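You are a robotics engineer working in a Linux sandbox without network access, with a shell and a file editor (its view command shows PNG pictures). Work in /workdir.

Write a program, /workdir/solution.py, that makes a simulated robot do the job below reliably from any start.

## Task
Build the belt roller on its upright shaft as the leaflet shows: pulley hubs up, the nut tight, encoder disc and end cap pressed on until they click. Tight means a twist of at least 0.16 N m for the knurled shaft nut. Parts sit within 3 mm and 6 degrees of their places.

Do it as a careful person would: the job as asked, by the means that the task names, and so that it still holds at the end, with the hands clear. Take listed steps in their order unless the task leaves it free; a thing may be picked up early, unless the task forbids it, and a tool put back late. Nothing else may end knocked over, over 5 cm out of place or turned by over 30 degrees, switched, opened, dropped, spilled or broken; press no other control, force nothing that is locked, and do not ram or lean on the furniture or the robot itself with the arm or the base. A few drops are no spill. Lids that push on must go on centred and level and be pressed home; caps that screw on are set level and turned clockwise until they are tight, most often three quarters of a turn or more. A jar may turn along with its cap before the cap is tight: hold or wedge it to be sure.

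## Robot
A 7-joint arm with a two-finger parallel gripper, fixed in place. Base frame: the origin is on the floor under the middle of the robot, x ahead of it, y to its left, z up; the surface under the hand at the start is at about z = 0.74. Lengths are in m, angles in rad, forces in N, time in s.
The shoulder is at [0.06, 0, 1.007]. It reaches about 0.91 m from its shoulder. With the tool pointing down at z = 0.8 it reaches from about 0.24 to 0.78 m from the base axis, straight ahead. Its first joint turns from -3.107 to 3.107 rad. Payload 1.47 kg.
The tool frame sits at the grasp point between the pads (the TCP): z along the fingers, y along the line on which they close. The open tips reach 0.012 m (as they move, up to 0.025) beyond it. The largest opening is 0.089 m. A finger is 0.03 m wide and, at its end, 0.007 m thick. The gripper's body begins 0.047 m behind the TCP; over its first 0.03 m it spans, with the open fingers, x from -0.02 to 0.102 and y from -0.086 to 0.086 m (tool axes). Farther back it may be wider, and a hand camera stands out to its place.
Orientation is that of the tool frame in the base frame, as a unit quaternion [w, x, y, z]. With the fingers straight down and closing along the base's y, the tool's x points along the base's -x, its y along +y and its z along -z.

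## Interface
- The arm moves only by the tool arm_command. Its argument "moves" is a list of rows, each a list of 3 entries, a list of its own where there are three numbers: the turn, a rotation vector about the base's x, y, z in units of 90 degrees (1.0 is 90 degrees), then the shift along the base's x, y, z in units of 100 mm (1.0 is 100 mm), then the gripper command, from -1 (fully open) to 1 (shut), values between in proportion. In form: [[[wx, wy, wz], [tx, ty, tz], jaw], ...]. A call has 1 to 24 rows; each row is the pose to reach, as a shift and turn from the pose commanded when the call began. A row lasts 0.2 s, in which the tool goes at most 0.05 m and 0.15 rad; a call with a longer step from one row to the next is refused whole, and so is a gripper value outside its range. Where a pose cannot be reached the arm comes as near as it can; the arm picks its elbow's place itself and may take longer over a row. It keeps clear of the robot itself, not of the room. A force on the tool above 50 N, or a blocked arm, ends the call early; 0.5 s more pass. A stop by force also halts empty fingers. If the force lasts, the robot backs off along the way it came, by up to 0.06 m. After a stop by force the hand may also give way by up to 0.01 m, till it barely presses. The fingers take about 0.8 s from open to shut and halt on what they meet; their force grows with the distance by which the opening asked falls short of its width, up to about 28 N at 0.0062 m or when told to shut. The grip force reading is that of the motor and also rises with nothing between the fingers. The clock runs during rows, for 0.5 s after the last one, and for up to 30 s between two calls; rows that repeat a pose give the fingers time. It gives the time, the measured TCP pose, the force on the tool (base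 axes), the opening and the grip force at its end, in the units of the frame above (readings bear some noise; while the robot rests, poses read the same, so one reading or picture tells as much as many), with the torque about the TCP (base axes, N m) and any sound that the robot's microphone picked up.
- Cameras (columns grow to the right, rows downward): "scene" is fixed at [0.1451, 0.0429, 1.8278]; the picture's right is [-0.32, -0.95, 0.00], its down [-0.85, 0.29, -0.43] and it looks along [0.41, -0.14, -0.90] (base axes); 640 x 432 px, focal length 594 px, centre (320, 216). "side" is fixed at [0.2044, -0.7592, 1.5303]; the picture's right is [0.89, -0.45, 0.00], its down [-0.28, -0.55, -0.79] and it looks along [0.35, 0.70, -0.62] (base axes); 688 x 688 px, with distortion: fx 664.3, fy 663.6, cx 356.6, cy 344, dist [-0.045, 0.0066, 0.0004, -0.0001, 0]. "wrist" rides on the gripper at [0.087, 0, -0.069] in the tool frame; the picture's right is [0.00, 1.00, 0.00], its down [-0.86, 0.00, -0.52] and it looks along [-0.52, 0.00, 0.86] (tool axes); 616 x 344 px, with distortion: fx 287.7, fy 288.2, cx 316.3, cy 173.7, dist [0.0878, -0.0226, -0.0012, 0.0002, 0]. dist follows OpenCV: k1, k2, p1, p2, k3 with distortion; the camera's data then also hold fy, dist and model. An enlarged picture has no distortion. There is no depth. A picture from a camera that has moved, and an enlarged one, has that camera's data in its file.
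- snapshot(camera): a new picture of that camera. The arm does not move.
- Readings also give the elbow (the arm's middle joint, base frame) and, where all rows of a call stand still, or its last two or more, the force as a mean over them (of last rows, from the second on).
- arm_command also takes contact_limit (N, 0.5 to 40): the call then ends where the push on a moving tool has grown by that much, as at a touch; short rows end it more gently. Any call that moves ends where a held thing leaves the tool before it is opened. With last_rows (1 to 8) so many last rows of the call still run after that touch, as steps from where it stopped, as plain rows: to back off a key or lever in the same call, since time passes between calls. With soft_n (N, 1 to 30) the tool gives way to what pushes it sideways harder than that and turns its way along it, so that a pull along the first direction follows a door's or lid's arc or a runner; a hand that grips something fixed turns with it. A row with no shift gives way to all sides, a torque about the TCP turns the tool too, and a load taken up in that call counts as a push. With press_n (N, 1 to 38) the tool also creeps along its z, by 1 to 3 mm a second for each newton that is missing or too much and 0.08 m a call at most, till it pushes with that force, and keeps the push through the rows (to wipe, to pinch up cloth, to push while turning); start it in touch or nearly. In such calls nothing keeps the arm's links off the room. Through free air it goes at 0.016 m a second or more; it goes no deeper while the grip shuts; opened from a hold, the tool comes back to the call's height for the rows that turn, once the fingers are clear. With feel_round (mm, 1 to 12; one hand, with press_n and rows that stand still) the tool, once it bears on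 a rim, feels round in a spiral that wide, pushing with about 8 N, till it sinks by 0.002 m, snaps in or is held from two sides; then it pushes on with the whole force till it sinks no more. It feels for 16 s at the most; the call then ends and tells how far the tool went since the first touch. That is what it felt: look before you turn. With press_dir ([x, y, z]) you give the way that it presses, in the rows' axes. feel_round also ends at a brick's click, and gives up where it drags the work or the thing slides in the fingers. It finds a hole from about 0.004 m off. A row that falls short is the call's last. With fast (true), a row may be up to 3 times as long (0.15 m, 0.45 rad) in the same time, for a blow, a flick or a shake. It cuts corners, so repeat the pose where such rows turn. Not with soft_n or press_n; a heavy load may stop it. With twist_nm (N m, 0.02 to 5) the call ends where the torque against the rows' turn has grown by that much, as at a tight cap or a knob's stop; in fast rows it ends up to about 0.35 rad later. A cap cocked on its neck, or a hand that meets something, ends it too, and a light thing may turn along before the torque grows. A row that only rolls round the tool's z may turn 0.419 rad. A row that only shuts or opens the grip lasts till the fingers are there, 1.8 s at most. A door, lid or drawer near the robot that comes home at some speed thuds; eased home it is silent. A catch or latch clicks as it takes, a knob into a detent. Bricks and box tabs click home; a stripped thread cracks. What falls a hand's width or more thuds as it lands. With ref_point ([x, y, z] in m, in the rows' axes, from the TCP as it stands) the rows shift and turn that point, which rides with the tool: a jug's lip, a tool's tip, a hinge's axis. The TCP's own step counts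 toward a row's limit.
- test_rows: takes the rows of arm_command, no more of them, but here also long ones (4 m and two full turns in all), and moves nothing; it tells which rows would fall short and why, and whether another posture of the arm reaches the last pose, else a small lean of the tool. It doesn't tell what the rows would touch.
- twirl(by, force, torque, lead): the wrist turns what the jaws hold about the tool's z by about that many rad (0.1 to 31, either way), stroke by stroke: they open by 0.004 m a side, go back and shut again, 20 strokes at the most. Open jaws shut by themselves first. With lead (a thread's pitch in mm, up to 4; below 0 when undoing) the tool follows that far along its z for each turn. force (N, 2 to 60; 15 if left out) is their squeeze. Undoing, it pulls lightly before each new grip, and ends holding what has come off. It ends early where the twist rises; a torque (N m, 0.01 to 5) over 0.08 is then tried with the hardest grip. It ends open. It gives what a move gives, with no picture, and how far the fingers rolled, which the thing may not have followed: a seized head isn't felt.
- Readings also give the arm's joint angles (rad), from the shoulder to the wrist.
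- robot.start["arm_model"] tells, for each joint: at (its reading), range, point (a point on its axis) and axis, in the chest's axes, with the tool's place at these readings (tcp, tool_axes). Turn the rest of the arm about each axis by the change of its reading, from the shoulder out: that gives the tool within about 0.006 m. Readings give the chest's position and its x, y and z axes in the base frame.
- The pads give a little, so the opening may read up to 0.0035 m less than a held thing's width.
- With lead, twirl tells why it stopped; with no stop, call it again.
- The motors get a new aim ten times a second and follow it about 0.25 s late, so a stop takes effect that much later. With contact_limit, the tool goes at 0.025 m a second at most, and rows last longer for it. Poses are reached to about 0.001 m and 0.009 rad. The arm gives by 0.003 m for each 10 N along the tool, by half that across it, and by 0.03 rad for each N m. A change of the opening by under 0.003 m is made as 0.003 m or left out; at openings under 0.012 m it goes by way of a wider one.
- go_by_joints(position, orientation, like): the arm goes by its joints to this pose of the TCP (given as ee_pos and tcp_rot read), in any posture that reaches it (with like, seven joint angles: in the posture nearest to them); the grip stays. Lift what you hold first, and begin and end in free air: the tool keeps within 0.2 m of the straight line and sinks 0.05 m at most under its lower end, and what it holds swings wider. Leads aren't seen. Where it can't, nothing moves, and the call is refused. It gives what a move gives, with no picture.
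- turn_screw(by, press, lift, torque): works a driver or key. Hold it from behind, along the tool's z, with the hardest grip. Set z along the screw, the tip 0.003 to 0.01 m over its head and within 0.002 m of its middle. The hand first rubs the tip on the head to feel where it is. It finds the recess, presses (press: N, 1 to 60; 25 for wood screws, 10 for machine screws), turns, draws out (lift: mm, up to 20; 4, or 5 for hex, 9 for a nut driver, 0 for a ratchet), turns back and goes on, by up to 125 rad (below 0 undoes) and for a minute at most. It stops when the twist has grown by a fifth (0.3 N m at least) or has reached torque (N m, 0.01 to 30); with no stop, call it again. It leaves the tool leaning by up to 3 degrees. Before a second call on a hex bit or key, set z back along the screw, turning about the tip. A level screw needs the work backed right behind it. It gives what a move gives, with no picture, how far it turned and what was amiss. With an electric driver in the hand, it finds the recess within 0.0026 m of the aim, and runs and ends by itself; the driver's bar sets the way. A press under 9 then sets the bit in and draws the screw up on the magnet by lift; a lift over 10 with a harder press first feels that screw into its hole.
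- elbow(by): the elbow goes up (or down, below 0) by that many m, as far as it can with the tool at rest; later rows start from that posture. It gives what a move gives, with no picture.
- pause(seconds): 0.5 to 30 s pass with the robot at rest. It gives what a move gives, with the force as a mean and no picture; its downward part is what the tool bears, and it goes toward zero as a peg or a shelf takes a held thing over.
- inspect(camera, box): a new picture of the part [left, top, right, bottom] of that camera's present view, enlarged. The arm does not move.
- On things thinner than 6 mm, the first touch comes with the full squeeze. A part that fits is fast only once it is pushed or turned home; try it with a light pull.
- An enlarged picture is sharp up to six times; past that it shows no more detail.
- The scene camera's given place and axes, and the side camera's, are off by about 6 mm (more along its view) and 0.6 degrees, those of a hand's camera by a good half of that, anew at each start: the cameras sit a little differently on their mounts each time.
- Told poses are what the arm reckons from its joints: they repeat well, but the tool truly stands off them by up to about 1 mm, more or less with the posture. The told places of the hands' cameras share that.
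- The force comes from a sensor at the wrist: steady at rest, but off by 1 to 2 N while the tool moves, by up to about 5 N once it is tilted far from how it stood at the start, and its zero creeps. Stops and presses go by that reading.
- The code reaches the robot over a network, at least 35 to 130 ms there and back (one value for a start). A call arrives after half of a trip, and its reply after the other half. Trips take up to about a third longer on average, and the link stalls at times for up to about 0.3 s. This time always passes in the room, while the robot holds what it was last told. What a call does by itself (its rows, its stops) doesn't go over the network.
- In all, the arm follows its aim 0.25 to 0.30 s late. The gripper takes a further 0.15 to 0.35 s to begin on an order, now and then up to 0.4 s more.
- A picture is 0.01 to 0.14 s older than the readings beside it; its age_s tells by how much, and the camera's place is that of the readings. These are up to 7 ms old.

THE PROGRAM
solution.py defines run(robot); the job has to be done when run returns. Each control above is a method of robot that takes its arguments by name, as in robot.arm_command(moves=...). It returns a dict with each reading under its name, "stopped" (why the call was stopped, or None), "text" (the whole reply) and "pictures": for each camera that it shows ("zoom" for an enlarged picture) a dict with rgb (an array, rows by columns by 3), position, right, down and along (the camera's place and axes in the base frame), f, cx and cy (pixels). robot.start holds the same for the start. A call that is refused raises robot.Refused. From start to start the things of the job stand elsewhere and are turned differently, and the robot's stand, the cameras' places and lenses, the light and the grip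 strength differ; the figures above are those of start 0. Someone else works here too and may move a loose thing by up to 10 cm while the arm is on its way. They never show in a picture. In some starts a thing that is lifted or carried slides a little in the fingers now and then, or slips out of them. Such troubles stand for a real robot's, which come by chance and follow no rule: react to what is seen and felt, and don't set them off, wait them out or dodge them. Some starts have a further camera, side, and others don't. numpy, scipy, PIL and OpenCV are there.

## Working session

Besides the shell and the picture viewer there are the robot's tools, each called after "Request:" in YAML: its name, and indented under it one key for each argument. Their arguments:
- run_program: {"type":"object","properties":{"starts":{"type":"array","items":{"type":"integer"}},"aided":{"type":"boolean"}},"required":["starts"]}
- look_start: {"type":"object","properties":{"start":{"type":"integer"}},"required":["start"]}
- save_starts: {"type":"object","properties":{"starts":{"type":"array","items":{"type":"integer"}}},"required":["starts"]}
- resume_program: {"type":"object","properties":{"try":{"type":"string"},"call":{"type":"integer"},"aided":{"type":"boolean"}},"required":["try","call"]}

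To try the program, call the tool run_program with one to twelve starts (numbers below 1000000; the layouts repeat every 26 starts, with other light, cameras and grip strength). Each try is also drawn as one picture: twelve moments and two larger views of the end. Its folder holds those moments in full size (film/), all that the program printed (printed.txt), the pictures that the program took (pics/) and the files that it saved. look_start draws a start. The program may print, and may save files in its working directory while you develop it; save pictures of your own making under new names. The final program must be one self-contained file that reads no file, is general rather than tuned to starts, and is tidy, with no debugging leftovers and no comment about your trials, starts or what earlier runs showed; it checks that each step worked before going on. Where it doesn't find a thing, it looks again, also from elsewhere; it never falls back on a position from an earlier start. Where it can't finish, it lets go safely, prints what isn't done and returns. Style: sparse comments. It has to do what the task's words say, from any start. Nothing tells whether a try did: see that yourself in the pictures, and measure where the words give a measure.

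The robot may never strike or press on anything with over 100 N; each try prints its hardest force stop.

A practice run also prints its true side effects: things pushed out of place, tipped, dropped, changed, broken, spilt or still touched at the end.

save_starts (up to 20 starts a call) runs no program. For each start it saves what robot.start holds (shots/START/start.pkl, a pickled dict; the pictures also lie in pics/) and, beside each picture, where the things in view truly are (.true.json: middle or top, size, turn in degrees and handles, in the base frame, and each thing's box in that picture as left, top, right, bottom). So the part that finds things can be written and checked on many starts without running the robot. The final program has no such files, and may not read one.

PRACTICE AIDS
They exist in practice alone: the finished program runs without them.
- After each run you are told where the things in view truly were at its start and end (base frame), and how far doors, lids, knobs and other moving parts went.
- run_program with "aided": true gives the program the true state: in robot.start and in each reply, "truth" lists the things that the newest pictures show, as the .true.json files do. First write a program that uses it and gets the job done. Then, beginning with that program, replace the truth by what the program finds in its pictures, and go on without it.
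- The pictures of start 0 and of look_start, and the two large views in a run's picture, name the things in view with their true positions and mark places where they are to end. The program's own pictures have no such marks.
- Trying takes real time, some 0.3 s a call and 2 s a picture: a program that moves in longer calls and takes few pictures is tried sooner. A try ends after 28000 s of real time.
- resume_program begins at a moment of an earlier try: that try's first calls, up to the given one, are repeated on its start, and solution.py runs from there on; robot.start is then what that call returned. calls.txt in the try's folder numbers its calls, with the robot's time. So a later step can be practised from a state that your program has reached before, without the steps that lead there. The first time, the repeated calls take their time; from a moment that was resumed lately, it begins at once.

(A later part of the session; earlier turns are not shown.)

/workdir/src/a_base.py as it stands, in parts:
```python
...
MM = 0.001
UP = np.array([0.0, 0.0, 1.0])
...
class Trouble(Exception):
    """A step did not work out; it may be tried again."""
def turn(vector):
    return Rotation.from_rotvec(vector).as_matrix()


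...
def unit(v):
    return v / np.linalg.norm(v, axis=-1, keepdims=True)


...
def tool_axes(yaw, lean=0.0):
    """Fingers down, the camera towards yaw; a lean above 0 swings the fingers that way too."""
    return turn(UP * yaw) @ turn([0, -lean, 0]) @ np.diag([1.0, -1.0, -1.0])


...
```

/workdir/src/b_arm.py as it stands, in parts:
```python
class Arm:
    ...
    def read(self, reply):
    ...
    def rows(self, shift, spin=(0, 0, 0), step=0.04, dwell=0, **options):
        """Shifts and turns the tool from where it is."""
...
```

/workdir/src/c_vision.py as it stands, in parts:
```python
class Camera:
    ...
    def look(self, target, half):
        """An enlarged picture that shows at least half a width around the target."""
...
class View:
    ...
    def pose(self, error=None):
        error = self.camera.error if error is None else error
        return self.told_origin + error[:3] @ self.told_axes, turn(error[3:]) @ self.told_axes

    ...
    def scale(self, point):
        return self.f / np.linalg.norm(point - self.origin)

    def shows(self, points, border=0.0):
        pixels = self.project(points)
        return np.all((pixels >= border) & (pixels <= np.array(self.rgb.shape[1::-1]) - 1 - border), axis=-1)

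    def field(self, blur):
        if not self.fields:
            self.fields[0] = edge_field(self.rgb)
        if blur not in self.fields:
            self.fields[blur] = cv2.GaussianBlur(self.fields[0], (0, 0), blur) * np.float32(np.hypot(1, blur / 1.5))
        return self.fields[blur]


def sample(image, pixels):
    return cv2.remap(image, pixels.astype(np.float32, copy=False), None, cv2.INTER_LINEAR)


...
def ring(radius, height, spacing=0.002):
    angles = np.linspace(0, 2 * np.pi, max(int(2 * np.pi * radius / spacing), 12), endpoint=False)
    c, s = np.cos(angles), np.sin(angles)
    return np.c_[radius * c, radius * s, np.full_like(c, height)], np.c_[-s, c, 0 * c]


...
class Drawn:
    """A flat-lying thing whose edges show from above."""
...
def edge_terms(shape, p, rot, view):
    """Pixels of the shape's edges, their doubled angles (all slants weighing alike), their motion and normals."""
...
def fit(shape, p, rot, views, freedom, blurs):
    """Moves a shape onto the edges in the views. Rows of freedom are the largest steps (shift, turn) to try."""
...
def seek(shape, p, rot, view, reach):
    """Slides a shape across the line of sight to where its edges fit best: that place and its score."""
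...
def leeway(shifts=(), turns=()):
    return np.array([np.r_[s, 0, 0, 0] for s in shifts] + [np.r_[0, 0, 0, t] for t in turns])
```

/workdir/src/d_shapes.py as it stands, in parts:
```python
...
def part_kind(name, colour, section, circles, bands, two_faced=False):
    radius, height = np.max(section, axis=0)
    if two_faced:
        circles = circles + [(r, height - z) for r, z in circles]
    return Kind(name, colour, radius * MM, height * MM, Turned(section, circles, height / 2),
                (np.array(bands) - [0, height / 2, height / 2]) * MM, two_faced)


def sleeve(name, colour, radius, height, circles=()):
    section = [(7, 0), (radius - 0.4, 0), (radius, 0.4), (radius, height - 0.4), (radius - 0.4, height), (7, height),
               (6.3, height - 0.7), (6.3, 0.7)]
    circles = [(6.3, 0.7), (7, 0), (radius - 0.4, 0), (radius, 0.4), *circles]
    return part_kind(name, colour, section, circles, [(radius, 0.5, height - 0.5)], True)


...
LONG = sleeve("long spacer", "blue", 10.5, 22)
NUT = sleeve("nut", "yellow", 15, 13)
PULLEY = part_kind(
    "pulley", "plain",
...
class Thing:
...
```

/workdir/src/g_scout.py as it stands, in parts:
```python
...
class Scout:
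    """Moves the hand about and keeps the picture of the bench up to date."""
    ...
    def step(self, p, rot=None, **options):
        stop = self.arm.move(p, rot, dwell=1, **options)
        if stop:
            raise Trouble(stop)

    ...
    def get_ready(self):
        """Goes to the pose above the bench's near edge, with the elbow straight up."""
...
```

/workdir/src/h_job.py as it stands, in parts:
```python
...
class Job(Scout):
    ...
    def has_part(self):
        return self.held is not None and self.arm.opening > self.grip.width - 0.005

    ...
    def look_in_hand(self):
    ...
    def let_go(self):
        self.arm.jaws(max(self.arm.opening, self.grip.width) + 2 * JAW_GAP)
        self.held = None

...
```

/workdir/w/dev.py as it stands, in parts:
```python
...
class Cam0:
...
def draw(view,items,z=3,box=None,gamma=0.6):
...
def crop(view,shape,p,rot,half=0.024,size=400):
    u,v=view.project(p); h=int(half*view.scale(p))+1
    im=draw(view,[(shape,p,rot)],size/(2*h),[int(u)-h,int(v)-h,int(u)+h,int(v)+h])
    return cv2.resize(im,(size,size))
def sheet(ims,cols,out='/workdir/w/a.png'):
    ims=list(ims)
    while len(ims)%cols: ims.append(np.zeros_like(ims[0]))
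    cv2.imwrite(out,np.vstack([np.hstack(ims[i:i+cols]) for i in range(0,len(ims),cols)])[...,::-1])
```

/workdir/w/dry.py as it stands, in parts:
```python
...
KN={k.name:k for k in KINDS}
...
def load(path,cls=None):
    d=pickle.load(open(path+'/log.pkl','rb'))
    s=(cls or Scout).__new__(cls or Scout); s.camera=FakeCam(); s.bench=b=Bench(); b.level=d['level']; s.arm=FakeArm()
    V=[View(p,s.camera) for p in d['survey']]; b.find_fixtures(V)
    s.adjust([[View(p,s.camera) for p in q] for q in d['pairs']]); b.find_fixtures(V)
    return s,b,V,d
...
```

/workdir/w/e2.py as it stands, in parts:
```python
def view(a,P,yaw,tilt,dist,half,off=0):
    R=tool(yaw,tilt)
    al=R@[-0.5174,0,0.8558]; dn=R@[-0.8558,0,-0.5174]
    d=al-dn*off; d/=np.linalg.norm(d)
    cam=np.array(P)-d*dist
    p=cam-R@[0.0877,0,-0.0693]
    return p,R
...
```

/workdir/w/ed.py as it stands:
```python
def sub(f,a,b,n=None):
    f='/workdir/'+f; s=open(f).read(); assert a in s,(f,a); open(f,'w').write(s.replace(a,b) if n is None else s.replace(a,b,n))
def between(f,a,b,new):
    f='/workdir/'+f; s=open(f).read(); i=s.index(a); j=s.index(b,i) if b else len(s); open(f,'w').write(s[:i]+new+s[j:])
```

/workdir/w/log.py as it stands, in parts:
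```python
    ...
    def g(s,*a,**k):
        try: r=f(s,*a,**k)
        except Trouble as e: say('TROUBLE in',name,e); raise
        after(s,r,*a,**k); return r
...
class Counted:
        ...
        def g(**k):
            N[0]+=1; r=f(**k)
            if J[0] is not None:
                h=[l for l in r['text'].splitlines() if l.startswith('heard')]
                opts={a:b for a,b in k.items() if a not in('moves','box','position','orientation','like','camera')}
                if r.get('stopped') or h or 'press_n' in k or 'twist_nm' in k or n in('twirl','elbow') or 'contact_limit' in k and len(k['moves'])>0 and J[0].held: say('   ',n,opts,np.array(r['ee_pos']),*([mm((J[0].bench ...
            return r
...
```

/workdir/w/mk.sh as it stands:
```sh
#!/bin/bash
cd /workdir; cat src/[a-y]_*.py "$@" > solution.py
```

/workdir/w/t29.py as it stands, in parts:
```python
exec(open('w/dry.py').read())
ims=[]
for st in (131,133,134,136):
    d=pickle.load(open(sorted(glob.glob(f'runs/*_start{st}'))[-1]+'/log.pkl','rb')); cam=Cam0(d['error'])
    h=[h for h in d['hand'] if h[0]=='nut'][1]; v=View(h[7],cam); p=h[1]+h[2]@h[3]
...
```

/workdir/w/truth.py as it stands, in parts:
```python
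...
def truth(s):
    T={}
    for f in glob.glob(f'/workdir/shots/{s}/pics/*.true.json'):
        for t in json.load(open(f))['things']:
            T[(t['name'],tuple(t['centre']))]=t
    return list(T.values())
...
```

```bash
cd /workdir && cat > w/t30.py <<'E'
exec(open('w/dry.py').read())
data=[]
for st in (104,131,132,133,134,135,136):
    d=pickle.load(open(sorted(glob.glob(f'runs/*_start{st}'))[-1]+'/log.pkl','rb')); cam=Cam0(d['error'])
    for h in [h for h in d['hand'] if h[0]=='nut']:
        v=View(h[7],cam); p=h[1]+h[2]@h[3]; rot=h[2]@h[4]
        data.append((st,v,p,rot,h[2]))
top=Drawn([ring(0.0143,0.0065,0.001),ring(0.007,0.0065,0.001)])
F=[]
for st,v,p,rot,R in data:
    q=seek(top,p,rot,v,0.003)[0]
    q,r2,sc=fit(top,q,rot,[v],leeway(0.001*v.pose()[1][:2]),[3,2,1,1,0,0])
    F.append((v,q,rot)); 
    print(st,((q-p)@R*1000).round(1),round(sc,2))
def resp(r,z,side):
    o=[]
    for v,q,rot in F:
        pts,tan=ring(r*MM,(z-6.5)*MM,0.0005); eye=rot.T@(v.origin-q); e=unit(eye[:2]); c=pts[:,:2]@e/(r*MM)
        k={'near':c>0.5,'far':c<-0.8,'side':abs(c)<0.4,'all':c>-2,'farh':c<-0.3}[side]
        px,db,_,_=edge_terms(Drawn([(pts[k],tan[k])]),q,rot,v); db=unit(db)
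        o.append(np.mean(np.sum(sample(v.field(0),px[None])[0]*db,1)))
    return np.mean(o)
for name,rs,zs,side in [('top r',np.arange(13.6,15.2,.1),[13],'farh'),('top r near',np.arange(13.6,15.2,.1),[13],'near'),('bore top',np.arange(6,7.6,.1),[13],'near'),('bore far',[6.3],np.arange(13.5,-1,-.25),'far'),('wall',[15],np.arange(13.5,-1,-.25),'near')]:
    print(name,' '.join(f'{(r if len(rs)>1 else z):.2f}:{resp(r,z,side):.2f}' for r in rs for z in zs))
E
python w/t30.py
```

```text
104 [0.1 0.1 0.1] 0.28
104 [0.1 0.  0.1] 0.28
131 [0.1 0.  0. ] 0.29
131 [-0.  -0.2 -0. ] 0.29
131 [-0.  -0.3 -0. ] 0.31
131 [0.2 0.  0.1] 0.3
131 [-0.3 -0.2 -0.2] 0.32
131 [-0.  -0.3 -0. ] 0.39
131 [-0.3 -0.3 -0.2] 0.35
131 [-0.3 -0.2 -0.2] 0.35
131 [-0.4 -0.2 -0.3] 0.33
131 [-0.3 -0.3 -0.2] 0.3
131 [ 0.  -0.1  0. ] 0.34
131 [-0.3 -0.3 -0.2] 0.33
132 [0.2 0.3 0.1] 0.35
132 [0.3 0.2 0.2] 0.32
133 [-0.4  0.  -0.2] 0.31
133 [-0.3 -0.  -0.2] 0.32
134 [-0.4 -0.2 -0.2] 0.44
134 [-0.4 -0.3 -0.2] 0.37
134 [-0.3 -0.1 -0.2] 0.4
134 [-0.5 -0.1 -0.3] 0.37
134 [ 0.2 -0.   0.1] 0.36
134 [-0.1 -0.1 -0. ] 0.34
134 [ 0.4 -0.2  0.2] 0.38
134 [0.2 0.1 0.1] 0.39
134 [-0.2 -0.1 -0.1] 0.3
134 [-0.3  0.  -0.2] 0.29
135 [-0.2 -0.1 -0.1] 0.37
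135 [-0.3 -0.2 -0.2] 0.33
136 [-0.4 -0.3 -0.2] 0.29
136 [-0.3 -0.1 -0.2] 0.25
136 [-0.5  0.1 -0.3] 0.23
top r 13.60:-0.01 13.70:0.00 13.80:0.01 13.90:0.04 14.00:0.11 14.10:0.22 14.20:0.39 14.30:0.56 14.40:0.65 14.50:0.61 14.60:0.47 14.70:0.31 14.80:0.18 14.90:0.09 15.00:0.04 15.10:0.02
top r near 13.60:0.00 13.70:0.00 13.80:0.00 13.90:0.00 14.00:0.00 14.10:-0.00 14.20:0.00 14.30:0.01 14.40:0.04 14.50:0.13 14.60:0.26 14.70:0.37 14.80:0.38 14.90:0.33 15.00:0.27 15.10:0.20
bore top 6.00:0.02 6.10:0.01 6.20:-0.01 6.30:-0.02 6.40:-0.03 6.50:-0.01 6.60:0.01 6.70:0.04 6.80:0.07 6.90:0.13 7.00:0.25 7.10:0.36 7.20:0.42 7.30:0.40 7.40:0.32 7.50:0.22
bore far 13.50:0.38 13.25:0.14 13.00:0.13 12.75:0.14 12.50:0.13 12.25:0.36 12.00:0.29 11.75:0.09 11.50:0.04 11.25:0.03 11.00:0.01 10.75:-0.02 10.50:-0.03 10.25:-0.01 10.00:0.01 9.75:0.01 9.50:-0.02 9.25:-0.03 9.00:-0.03 8.75:-0.01 8.50:-0.01 8.25:-0.02 8.00:-0.03 7.75:-0.02 7.50:-0.02 7.25:-0.02 7.00:-0.03 6.75:-0.03 6.50:-0.02 6.25:-0.02 6.00:-0.03 5.75:-0.05 5.50:-0.05 5.25:-0.04 5.00:-0.04 4.75:-0.04 4.50:-0.03 4.25:-0.02 4.00:0.05 3.75:0.26 3.50:0.49 3.25:0.37 3.00:0.16 2.75:0.08 2.50:0.20 2.25:0.51 2.00:0.43 1.75:0.13 1.50:0.03 1.25:0.05 1.00:0.20 0.75:0.51 0.50:0.53 0.25:0.23 0.00:0.05 -0.25:0.03 -0.50:0.05 -0.75:0.07
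wall 13.50:0.30 13.25:0.34 13.00:0.27 12.75:0.18 12.50:0.17 12.25:0.19 12.00:0.18 11.75:0.16 11.50:0.13 11.25:0.13 11.00:0.16 10.75:0.16 10.50:0.14 10.25:0.10 10.00:0.04 9.75:0.00 9.50:-0.01 9.25:-0.01 9.00:-0.01 8.75:-0.01 8.50:-0.01 8.25:-0.01 8.00:-0.01 7.75:-0.01 7.50:-0.01 7.25:-0.01 7.00:-0.02 6.75:-0.02 6.50:-0.02 6.25:-0.02 6.00:-0.02 5.75:-0.02 5.50:-0.02 5.25:-0.02 5.00:-0.02 4.75:-0.01 4.50:0.01 4.25:0.05 4.00:0.10 3.75:0.20 3.50:0.36 3.25:0.47 3.00:0.47 2.75:0.39 2.50:0.24 2.25:0.11 2.00:0.04 1.75:0.01 1.50:-0.01 1.25:-0.01 1.00:-0.02 0.75:-0.02 0.50:-0.02 0.25:-0.02 0.00:-0.02 -0.25:-0.02 -0.50:-0.02 -0.75:-0.02
```

```bash
cd /workdir && ls runs/024_start86 runs/021_start60 runs/008_start34 | head -40; python - <<'E'
exec(open('w/dry.py').read())
ims=[]
for path in ('runs/024_start86','runs/021_start60'):
    d=pickle.load(open(path+'/log.pkl','rb')); cam=Cam0(d['error'])
    print([c[0] for c in d.get('close',[])])
    t=[t for t in truth(8) if 'nut' in t['name']][0]; p=np.array(t['centre'])
    V=[View(x,cam) for x in d['survey']]
    for c in d.get('close',[]):
        if c[0]=='nut': V+= [View(x,cam) for x in c[3]]
    V=[v for v in V if v.shows(p,10)]
    ims+=[crop(v,Drawn([ring(0.0001,0)]),p,np.eye(3),0.025,300) for v in V]
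sheet(ims,5)
E
```

```text
runs/008_start34:
calls.txt
film
film.png
pics
printed.txt
solution.py

runs/021_start60:
calls.txt
film
film.png
log.pkl
pics
printed.txt
solution.py

runs/024_start86:
calls.txt
film
film.png
log.pkl
pics
printed.txt
solution.py
['pulley', 'end cap', 'long spacer', 'bearing', 'short spacer', 'nut']Traceback (most recent call last):
  File "<stdin>", line 4, in <module>
TypeError: list indices must be integers or slices, not str
```

View /workdir/w/a.png

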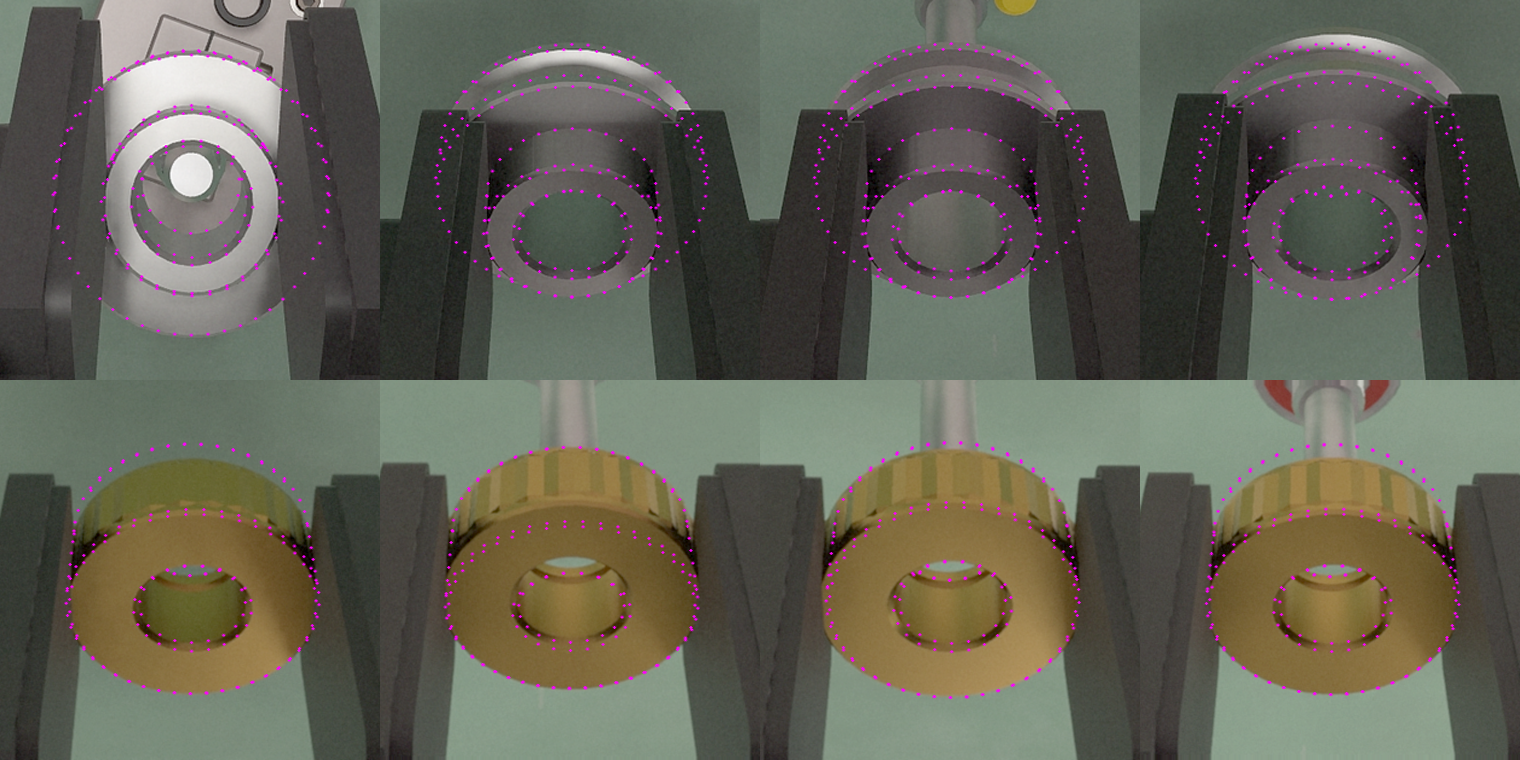

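```bash
cd /workdir && python - <<'E'
exec(open('w/dry.py').read())
ims=[]
for path in ('runs/024_start86',):
    d=pickle.load(open(path+'/log.pkl','rb')); cam=Cam0(d['error'])
    t=[t for t in truth(8) if 'nut' in t['name']][0]; p=np.array(t['centre'])
    V=[View(x,cam) for x in d['survey']]+[View(q[0],cam) for q in d['pairs']]
    for c in d.get('close',[]):
        if c[0]=='nut': V+= [View(x,cam) for x in c[3]]
    V=[v for v in V if v.shows(p,10)]
    ims+=[crop(v,Drawn([ring(0.0001,0)]),p,np.eye(3),0.025,260) for v in V]
sheet(ims,5)
E
```

```text
(no output)
```

View /workdir/w/a.png

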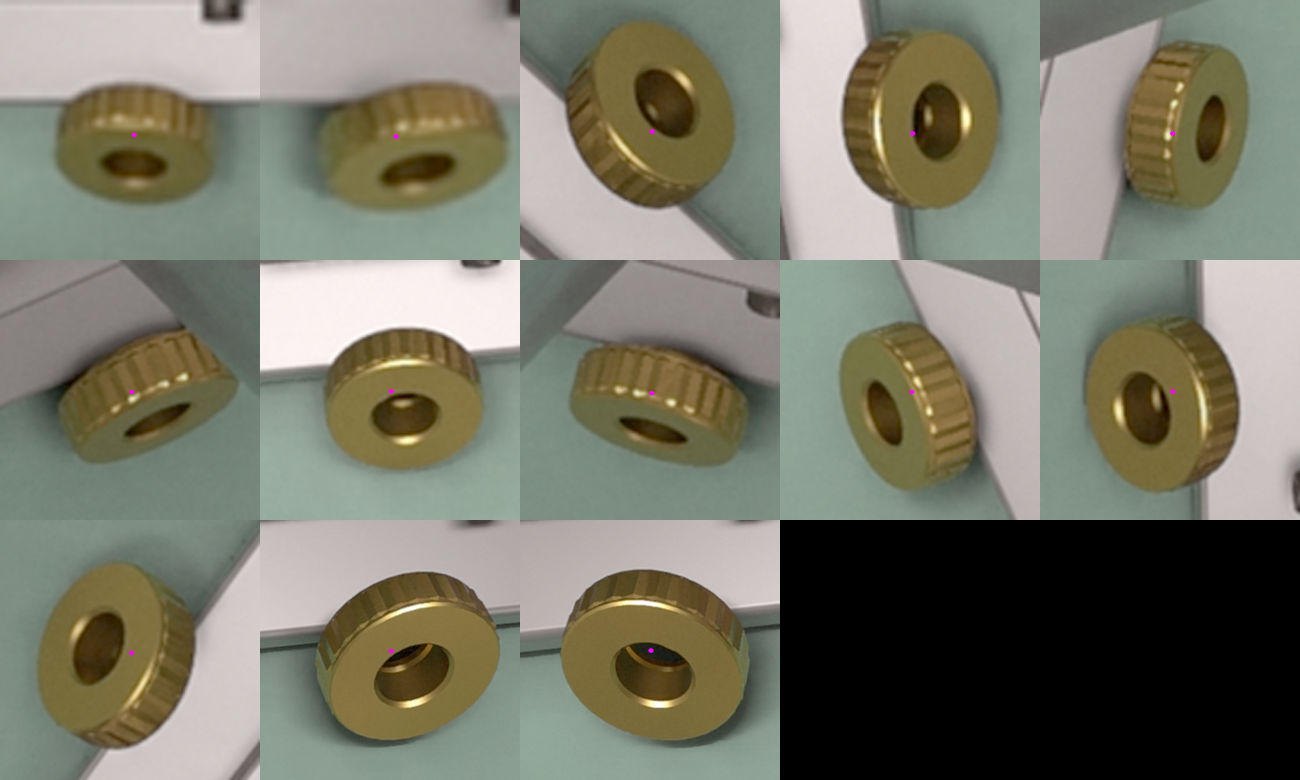

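```bash
cd /workdir && cat > w/e17.py <<'E'


import pickle
def pack(v): return dict(rgb=v.rgb,f=v.f,cx=v.middle[0]+.5,cy=v.middle[1]+.5,position=v.told_origin,right=v.told_axes[0],down=v.told_axes[1],along=v.told_axes[2])
def run(robot):
    s=Scout(robot); s.get_ready(); nut=np.array([0.457,-0.037,0.746])
    rot=tool_axes(np.radians(-90),np.radians(-38))
    eye=nut+[0,-0.24,0.07]; p=eye-rot@s.camera.place
    s.step(p+0.1*UP,rot); s.step(p,rot)
    pickle.dump(pack(s.camera.look(nut,0.02)),open('low.pkl','wb'))
    s.step(p+0.1*UP,rot)
E
w/mk.sh w/e17.py
```

```text
(no output)
```

Request:
run_program:
  starts: [28]

```text
start 28: the program ran to its end; ended at 11 s after 7 calls; force stops 0; side effects: none; picture: runs/031_start28/film.png
truly, at the start (base frame, m): ball bearing middle [0.728, 0.065, 0.744], turned 12.0 degrees; short spacer middle [0.606, 0.021, 0.749], turned 178.0 degrees; belt pulley middle [0.406, 0.263, 0.748], turned -48.0 degrees; belt pulley middle [0.648, 0.162, 0.755], turned 37.0 degrees; belt pulley middle [0.508, 0.171, 0.748], turned 120.0 degrees; long spacer middle [0.453, 0.027, 0.751], turned 160.0 degrees; belt pulley middle [0.68, 0.218, 0.756], turned -98.0 degrees; belt pulley middle [0.533, 0.488, 0.748], turned 77.0 degrees; belt pulley middle [0.575, 0.218, 0.756], turned 98.0 degrees; short spacer middle [0.656, -0.184, 0.753], turned -16.0 degrees; ball bearing middle [0.61, -0.132, 0.752], turned 131.0 degrees; knurled shaft nut middle [0.457, -0.037, 0.746], turned 20.0 degrees; encoder disc middle [0.525, 0.016, 0.746], turned 58.0 degrees; shaft end cap middle [0.517, 0.228, 0.747], turned -126.0 degrees
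truly, at the end (base frame, m): ball bearing middle [0.728, 0.065, 0.744], turned 12.0 degrees; short spacer middle [0.606, 0.021, 0.749], turned 178.0 degrees; belt pulley middle [0.406, 0.263, 0.748], turned -48.0 degrees; belt pulley middle [0.648, 0.162, 0.755], turned 37.0 degrees; belt pulley middle [0.508, 0.171, 0.748], turned 120.0 degrees; long spacer middle [0.453, 0.027, 0.751], turned 160.0 degrees; belt pulley middle [0.68, 0.218, 0.756], turned -98.0 degrees; belt pulley middle [0.533, 0.488, 0.748], turned 77.0 degrees; belt pulley middle [0.575, 0.218, 0.756], turned 98.0 degrees; short spacer middle [0.656, -0.184, 0.753], turned -16.0 degrees; ball bearing middle [0.61, -0.132, 0.752], turned 131.0 degrees; knurled shaft nut middle [0.457, -0.037, 0.746], turned 20.0 degrees; encoder disc middle [0.525, 0.016, 0.746], turned 58.0 degrees; shaft end cap middle [0.517, 0.228, 0.747], turned -126.0 degrees; spacer board middle [0.656, -0.109, 0.747], turned -93.0 degrees; leaflet middle [0.871, -0.074, 0.873], turned -87.0 degrees
```

```bash
cd /workdir && python - <<'E'
exec(open('w/dry.py').read())
v=View(pickle.load(open('runs/031_start28/low.pkl','rb')),Cam0())
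im=draw(v,[],2); cv2.imwrite('w/a.png',im[...,::-1]); print(v.scale(np.array([0.457,-0.037,0.746]))/1000*2,v.origin)
E
```

```text
13.845594996017095 [ 0.4562 -0.2766  0.8147]
```

View /workdir/w/a.png

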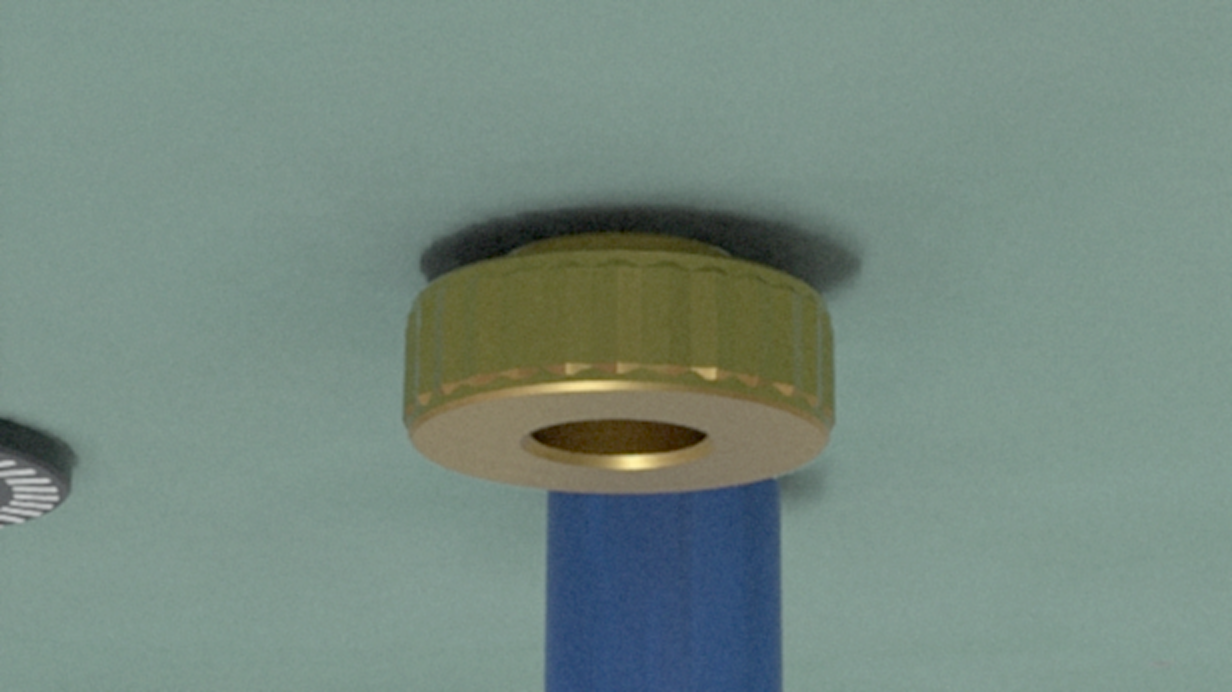

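```bash
cd /workdir && python - <<'E'
exec(open('w/ed.py').read())
sub('src/d_shapes.py','NUT = sleeve("nut", "yellow", 15, 13)\n','''NUT = part_kind(
    "nut", "yellow",
    [(7, 0), (8.6, 0), (9, 0.4), (9, 3), (14.5, 3), (15, 3.5), (15, 12.4), (14.5, 13), (7.1, 13), (6.3, 12.2),
     (6.3, 0.7)],
    [(6.3, 0.7), (7, 0), (8.6, 0), (9, 3), (14.5, 3), (15, 3.4), (15, 12.4), (14.5, 13), (7.1, 13), (6.3, 12.2),
     (6.3, 2.2)],
    [(15, 3.5, 12.4)])
''')
E
cat > w/t31.py <<'E'
exec(open('w/dry.py').read())
class Gripped:
    def __init__(s,shape,half): s.shape,s.half=shape,half
    def edges(s,eye):
        p,t=s.shape.edges(eye); k=np.abs(p[:,1])<s.half; return p[k],t[k]
def look(view,ap,arot,held,width,mode):
    kind=held.kind; p,rot,hinge=ap+arot@held.p,arot@held.rot,arot[:,1]
    shape=Gripped(kind.shape,width/2+mode['m'])
    ray=unit(p-view.origin); across=np.cross(hinge,ray)
    flat=leeway([0.002*across,0.0005*hinge],[0.08*hinge]); deep=leeway([0.001*across,0.0005*hinge,mode['d']*ray],[0.04*hinge])
    G=[]
    for angle in (0,0.2,-0.2,0.4,-0.4,0.65,-0.65):
        tilted=turn(hinge*angle)@rot
        start=seek(shape,p,tilted,view,0.007)[0]; start=view.origin+unit(start-view.origin)*np.linalg.norm(p-view.origin)
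        a=fit(shape,start,tilted,[view],flat,[6,4,2])
        G.append(Thing(kind,*fit(shape,a[0],a[1],[view],deep,[3,2,1,1,0,0]))); G[-1].score-=0.05*abs(angle)
    seen=max(G,key=lambda g:g.score)
    return Thing(kind,arot.T@(seen.p-ap),arot.T@seen.rot,seen.score),(seen.p-p)@ray,(seen.p-p)@across
modes=eval(sys.argv[1])
R={}
for st in (104,131,132,133,134,135,136):
    d=pickle.load(open(sorted(glob.glob(f'runs/*_start{st}'))[-1]+'/log.pkl','rb')); cam=Cam0(d['error'])
    for i,(nm,p,rot,gp,gr,hp,hr,pic,op) in enumerate(d['hand']):
        v=View(pic,cam); k=KN[nm]; w=2*k.bands[np.argmin(abs(2*k.bands[:,0]-op))][0]
        for j,m in enumerate(modes):
            h,dep,ac=look(v,p,rot,Thing(k,gp,gr),w,m)
            lean=lambda r: np.degrees(np.arctan2(r[0,2],-r[2,2]))
            R.setdefault((nm,j),[]).append((dep*1000,ac*1000,lean(h.rot)-lean(gr),h.score,lean(gr),st,i))
for key in sorted(R):
    a=np.array(R[key]); print(key,len(a),'depth mean %.2f sd %.2f max %.1f | across %.2f %.2f %.1f | lean %.1f %.1f %.1f | score min %.2f med %.2f'%(*[f(a[:,c]) for c in range(3) for f in (np.mean,np.std,lambda x:x[np.abs(x).argmax()])],a[:,3].min(),np.median(a[:,3])))
pickle.dump(R,open('/tmp/R.pkl','wb'))
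E
time OMP_NUM_THREADS=1 python w/t31.py "[dict(m=-0.0005,d=0.001),dict(m=0.0003,d=0.001),dict(m=0.03,d=0.001)]"
```

```text
('bearing', 0) 31 depth mean -0.11 sd 0.55 max -1.2 | across 0.06 0.52 -1.1 | lean -0.0 1.1 5.4 | score min 0.53 med 0.60
('bearing', 1) 31 depth mean -0.07 sd 0.52 max -1.2 | across 0.06 0.52 -1.1 | lean -0.0 1.0 5.3 | score min 0.48 med 0.57
('bearing', 2) 31 depth mean -0.07 sd 0.52 max -1.2 | across 0.06 0.52 -1.1 | lean -0.0 1.0 5.3 | score min 0.48 med 0.57
('encoder disc', 0) 21 depth mean 0.45 sd 1.30 max 2.9 | across -0.09 0.87 -3.4 | lean -1.8 10.7 -48.8 | score min 0.21 med 0.27
('encoder disc', 1) 21 depth mean 0.94 sd 1.03 max 2.7 | across 0.06 0.47 0.9 | lean 1.3 0.8 3.0 | score min 0.23 med 0.30
('encoder disc', 2) 21 depth mean 0.64 sd 0.95 max 2.6 | across 0.10 0.46 0.9 | lean 0.8 0.7 2.5 | score min 0.22 med 0.29
('end cap', 0) 19 depth mean 0.69 sd 0.88 max 1.7 | across -0.14 0.48 -1.0 | lean 0.2 0.3 0.8 | score min 0.50 med 0.58
('end cap', 1) 19 depth mean 0.91 sd 0.93 max 2.0 | across -0.14 0.48 -0.9 | lean 0.2 0.2 0.5 | score min 0.43 med 0.47
('end cap', 2) 19 depth mean 0.91 sd 0.93 max 2.0 | across -0.14 0.48 -0.9 | lean 0.2 0.2 0.5 | score min 0.43 med 0.47
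('long spacer', 0) 14 depth mean -0.15 sd 0.33 max -0.8 | across -0.15 0.28 -0.6 | lean -0.2 0.2 -0.5 | score min 0.39 med 0.47
('long spacer', 1) 14 depth mean -0.01 sd 0.35 max -0.7 | across -0.16 0.28 -0.6 | lean -0.2 0.2 -0.4 | score min 0.38 med 0.46
('long spacer', 2) 14 depth mean -0.01 sd 0.35 max -0.7 | across -0.16 0.28 -0.6 | lean -0.2 0.2 -0.4 | score min 0.38 med 0.46
('nut', 0) 33 depth mean -0.43 sd 0.52 max -1.2 | across -0.02 0.26 0.5 | lean 0.5 0.3 0.9 | score min 0.46 med 0.49
('nut', 1) 33 depth mean -0.39 sd 0.53 max -1.3 | across -0.02 0.26 0.5 | lean 0.5 0.3 0.9 | score min 0.43 med 0.47
('nut', 2) 33 depth mean -0.39 sd 0.53 max -1.3 | across -0.02 0.26 0.5 | lean 0.5 0.3 0.9 | score min 0.43 med 0.47
('pulley', 0) 97 depth mean -0.11 sd 0.57 max 1.3 | across -0.05 0.55 2.1 | lean 0.0 0.8 2.5 | score min 0.36 med 0.45
('pulley', 1) 97 depth mean 0.24 sd 0.63 max 1.7 | across -0.09 0.56 2.1 | lean 0.4 0.8 2.5 | score min 0.32 med 0.41
('pulley', 2) 97 depth mean 0.22 sd 0.63 max 1.7 | across -0.08 0.56 2.1 | lean 0.3 0.8 2.5 | score min 0.24 med 0.33
('short spacer', 0) 30 depth mean -0.46 sd 0.66 max -1.9 | across -0.13 0.45 -1.2 | lean 0.2 0.6 -1.8 | score min 0.42 med 0.57
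('short spacer', 1) 30 depth mean -0.35 sd 0.60 max -1.8 | across -0.13 0.45 -1.2 | lean 0.2 0.6 -1.8 | score min 0.41 med 0.54
('short spacer', 2) 30 depth mean -0.35 sd 0.60 max -1.8 | across -0.13 0.45 -1.2 | lean 0.2 0.6 -1.8 | score min 0.41 med 0.54
real	1m5.887s
user	1m5.113s
sys	0m0.665s
```

```bash
cd /workdir && python - <<'E'
import pickle,numpy as np
np.set_printoptions(precision=1,suppress=True,linewidth=200)
R=pickle.load(open('/tmp/R.pkl','rb'))
for k in sorted(R):
    if k[1]!=2: continue
    a=np.array(R[k]); a=a[np.abs(a[:,4])<1]
    if not len(a): continue
    x=-0.68*a[:,0]+0.73*a[:,1]; z=0.73*a[:,0]+0.68*a[:,1]
    print(k[0],len(a),'x %.2f %.2f z %.2f %.2f'%(x.mean(),x.std(),z.mean(),z.std()),'corr',np.corrcoef(a[:,0],a[:,1])[0,1].round(2))
    if k[0] in('end cap','encoder disc','nut'):
        for st in sorted(set(a[:,5])): print('   ',int(st),x[a[:,5]==st],z[a[:,5]==st])
E
```

```text
bearing 14 x 0.09 0.44 z -0.27 0.46 corr 0.03
encoder disc 17 x -0.41 0.44 z 0.66 0.88 corr 0.7
    104 [-0.2 -0.3] [1.1 1.3]
    131 [-1.2 -1.1] [2.3 2.5]
    132 [-1.  -0.9] [1.1 1. ]
    133 [-0.3 -0.2] [-0.5 -0.2]
    134 [-0.1 -0.2 -0.  -0.2  0.1  0.1] [ 0.8  0.7 -0.4 -0.4  0.7  0.5]
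    135 [-1.2 -0.1 -0.1] [ 1.2 -0.2 -0.3]
end cap 15 x -0.58 0.51 z 0.47 0.91 corr 0.67
    104 [-0.8 -0.4] [1.5 1.4]
    131 [-0.3 -0.2] [-0.1 -0.4]
    132 [-1.6 -1.4] [1.3 1.1]
    134 [-1.1 -1.1 -0.8 -0.4] [1.1 1.1 0.9 0.6]
    135 [-0.1  0.2  0.2] [ 0.5 -1.4 -1.5]
    136 [-0.6 -0.5] [0.7 0.4]
long spacer 12 x -0.04 0.31 z -0.11 0.30 corr -0.05
nut 31 x 0.24 0.41 z -0.32 0.43 corr -0.01
    131 [ 0.6  0.7  0.8  0.8 -0.2  0.1 -0.1 -0.   0.1  0.7  1.   0.6] [-0.5 -0.3 -0.5 -0.3 -0.1 -0.  -0.1 -0.2 -0.6 -0.9 -0.8 -0.9]
    132 [-0.1 -0. ] [0.4 0.5]
    133 [0.6 0.7] [-0.9 -0.9]
    134 [-0.5 -0.4 -0.3 -0.4  0.1 -0.   0.2  0.2  0.5  0.5] [-0.1 -0.1 -0.1 -0.2  0.2  0.1  0.4  0.2 -0.6 -0.6]
    135 [-0.2 -0.2] [-0.1 -0.2]
    136 [0.6 0.6 0.4] [-1.  -0.8 -0.9]
pulley 59 x -0.25 0.46 z 0.20 0.68 corr 0.37
short spacer 8 x 0.23 0.58 z -0.95 0.41 corr -0.38
```

```bash
cd /workdir && python - <<'E'
exec(open('w/ed.py').read())
between('src/h_job.py','    def look_in_hand(self):','    def let_go(self):','''    def look_in_hand(self):
        """Finds how the held part has slid and tilted. A small change of distance is beyond one picture."""
        arm, held, kind = self.arm, self.held, self.held.kind
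        p, rot, hinge = arm.p + arm.rot @ held.p, arm.rot @ held.rot, arm.rot[:, 1]
        view = self.camera.look(p, kind.radius + 0.009)
        ray = unit(p - view.origin)
        across = np.cross(hinge, ray)
        coarse = leeway([0.002 * across, 0.0005 * hinge], [0.08 * hinge])
        fine = leeway([0.001 * across, 0.0005 * hinge, 0.001 * ray], [0.04 * hinge])
        guesses = []
        for angle in (0, 0.2, -0.2, 0.4, -0.4, 0.65, -0.65):
            tilted = turn(hinge * angle) @ rot
            start = view.origin + unit(seek(kind.shape, p, tilted, view, 0.007)[0] - view.origin) * (
                    (p - view.origin) @ ray)
            rough = fit(kind.shape, start, tilted, [view], coarse, [6, 4, 2])[:2]
            guesses.append(Thing(kind, *fit(kind.shape, *rough, [view], fine, [3, 2, 1, 1, 0, 0])))
            guesses[-1].score -= 0.05 * abs(angle)
        seen = max(guesses, key=lambda guess: guess.score)
        if seen.score < 0.12 or not self.has_part():
            raise Trouble(f"the {kind.name} is not seen in the hand")
        sag = (seen.p - p) @ across * across[2] / (across[2] ** 2 + 0.1)
        seen.p -= ray * np.clip((seen.p - p - sag * UP) @ ray, -0.001, 0.001)
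        self.held = Thing(kind, arm.rot.T @ (seen.p - arm.p), arm.rot.T @ seen.rot, seen.score)

''')
between('src/h_job.py','        top, zero, line, stops =','        depth = tip[2]','''        top, zero, line, touched = arm.p[2], arm.force, tip.copy(), False
        for _ in range(60):
            at, push = arm.p + arm.rot @ point, arm.force - zero
            seated = at[2] < low + 0.001 or at[2] < low + 0.0045 and (touched or push[2] > 1.5)
            if seated or push[2] > 12 or not self.has_part():
                break
            if np.linalg.norm(push[:2]) > 1.2:
                aside, line = np.clip(push * 0.00012, -0.0008, 0.0008), (line + at) / 2
            else:
                aside = 0.6 * (line - at) * (push[2] < 1.5)
            if touched or push[2] > 1.5:
                touched = arm.rows(np.r_[aside[:2], -0.0015], dwell=3)
            else:
                if np.linalg.norm(aside[:2]) > 0.0003:
                    arm.rows(np.r_[aside[:2], 0], dwell=1)
                touched = arm.rows(-UP * min(at[2] - low, 0.024), step=0.004, dwell=2, contact_limit=5)
''')
E
sed -n '/def thread/,/def is_on_shaft/p' src/h_job.py
```

```text
    def thread(self):
        arm, tip = self.arm, self.bench.tip
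        low = self.hover()
        kind, point = self.held.kind, self.held.p
        if low < self.bench.rest_for(kind) + kind.height / 2 + 0.001:
            low -= 0.002
        top, zero, line, touched = arm.p[2], arm.force, tip.copy(), False
        for _ in range(60):
            at, push = arm.p + arm.rot @ point, arm.force - zero
            seated = at[2] < low + 0.001 or at[2] < low + 0.0045 and (touched or push[2] > 1.5)
            if seated or push[2] > 12 or not self.has_part():
                break
            if np.linalg.norm(push[:2]) > 1.2:
                aside, line = np.clip(push * 0.00012, -0.0008, 0.0008), (line + at) / 2
            else:
                aside = 0.6 * (line - at) * (push[2] < 1.5)
            if touched or push[2] > 1.5:
                touched = arm.rows(np.r_[aside[:2], -0.0015], dwell=3)
            else:
                if np.linalg.norm(aside[:2]) > 0.0003:
                    arm.rows(np.r_[aside[:2], 0], dwell=1)
                touched = arm.rows(-UP * min(at[2] - low, 0.024), step=0.004, dwell=2, contact_limit=5)
        depth = tip[2] - (arm.p + arm.rot @ point)[2] + kind.height / 2
        if self.has_part() and depth < HANGS.get(kind, 0.03) - 0.003:
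            self.step(np.r_[arm.p[:2], top + 0.007], step=0.01)
            raise Trouble(f"the {kind.name} did not go onto the shaft")
        self.let_go()
        self.step(np.r_[arm.p[:2], top + 0.01], step=0.02)

    def is_on_shaft(self, kind, bottom):
```

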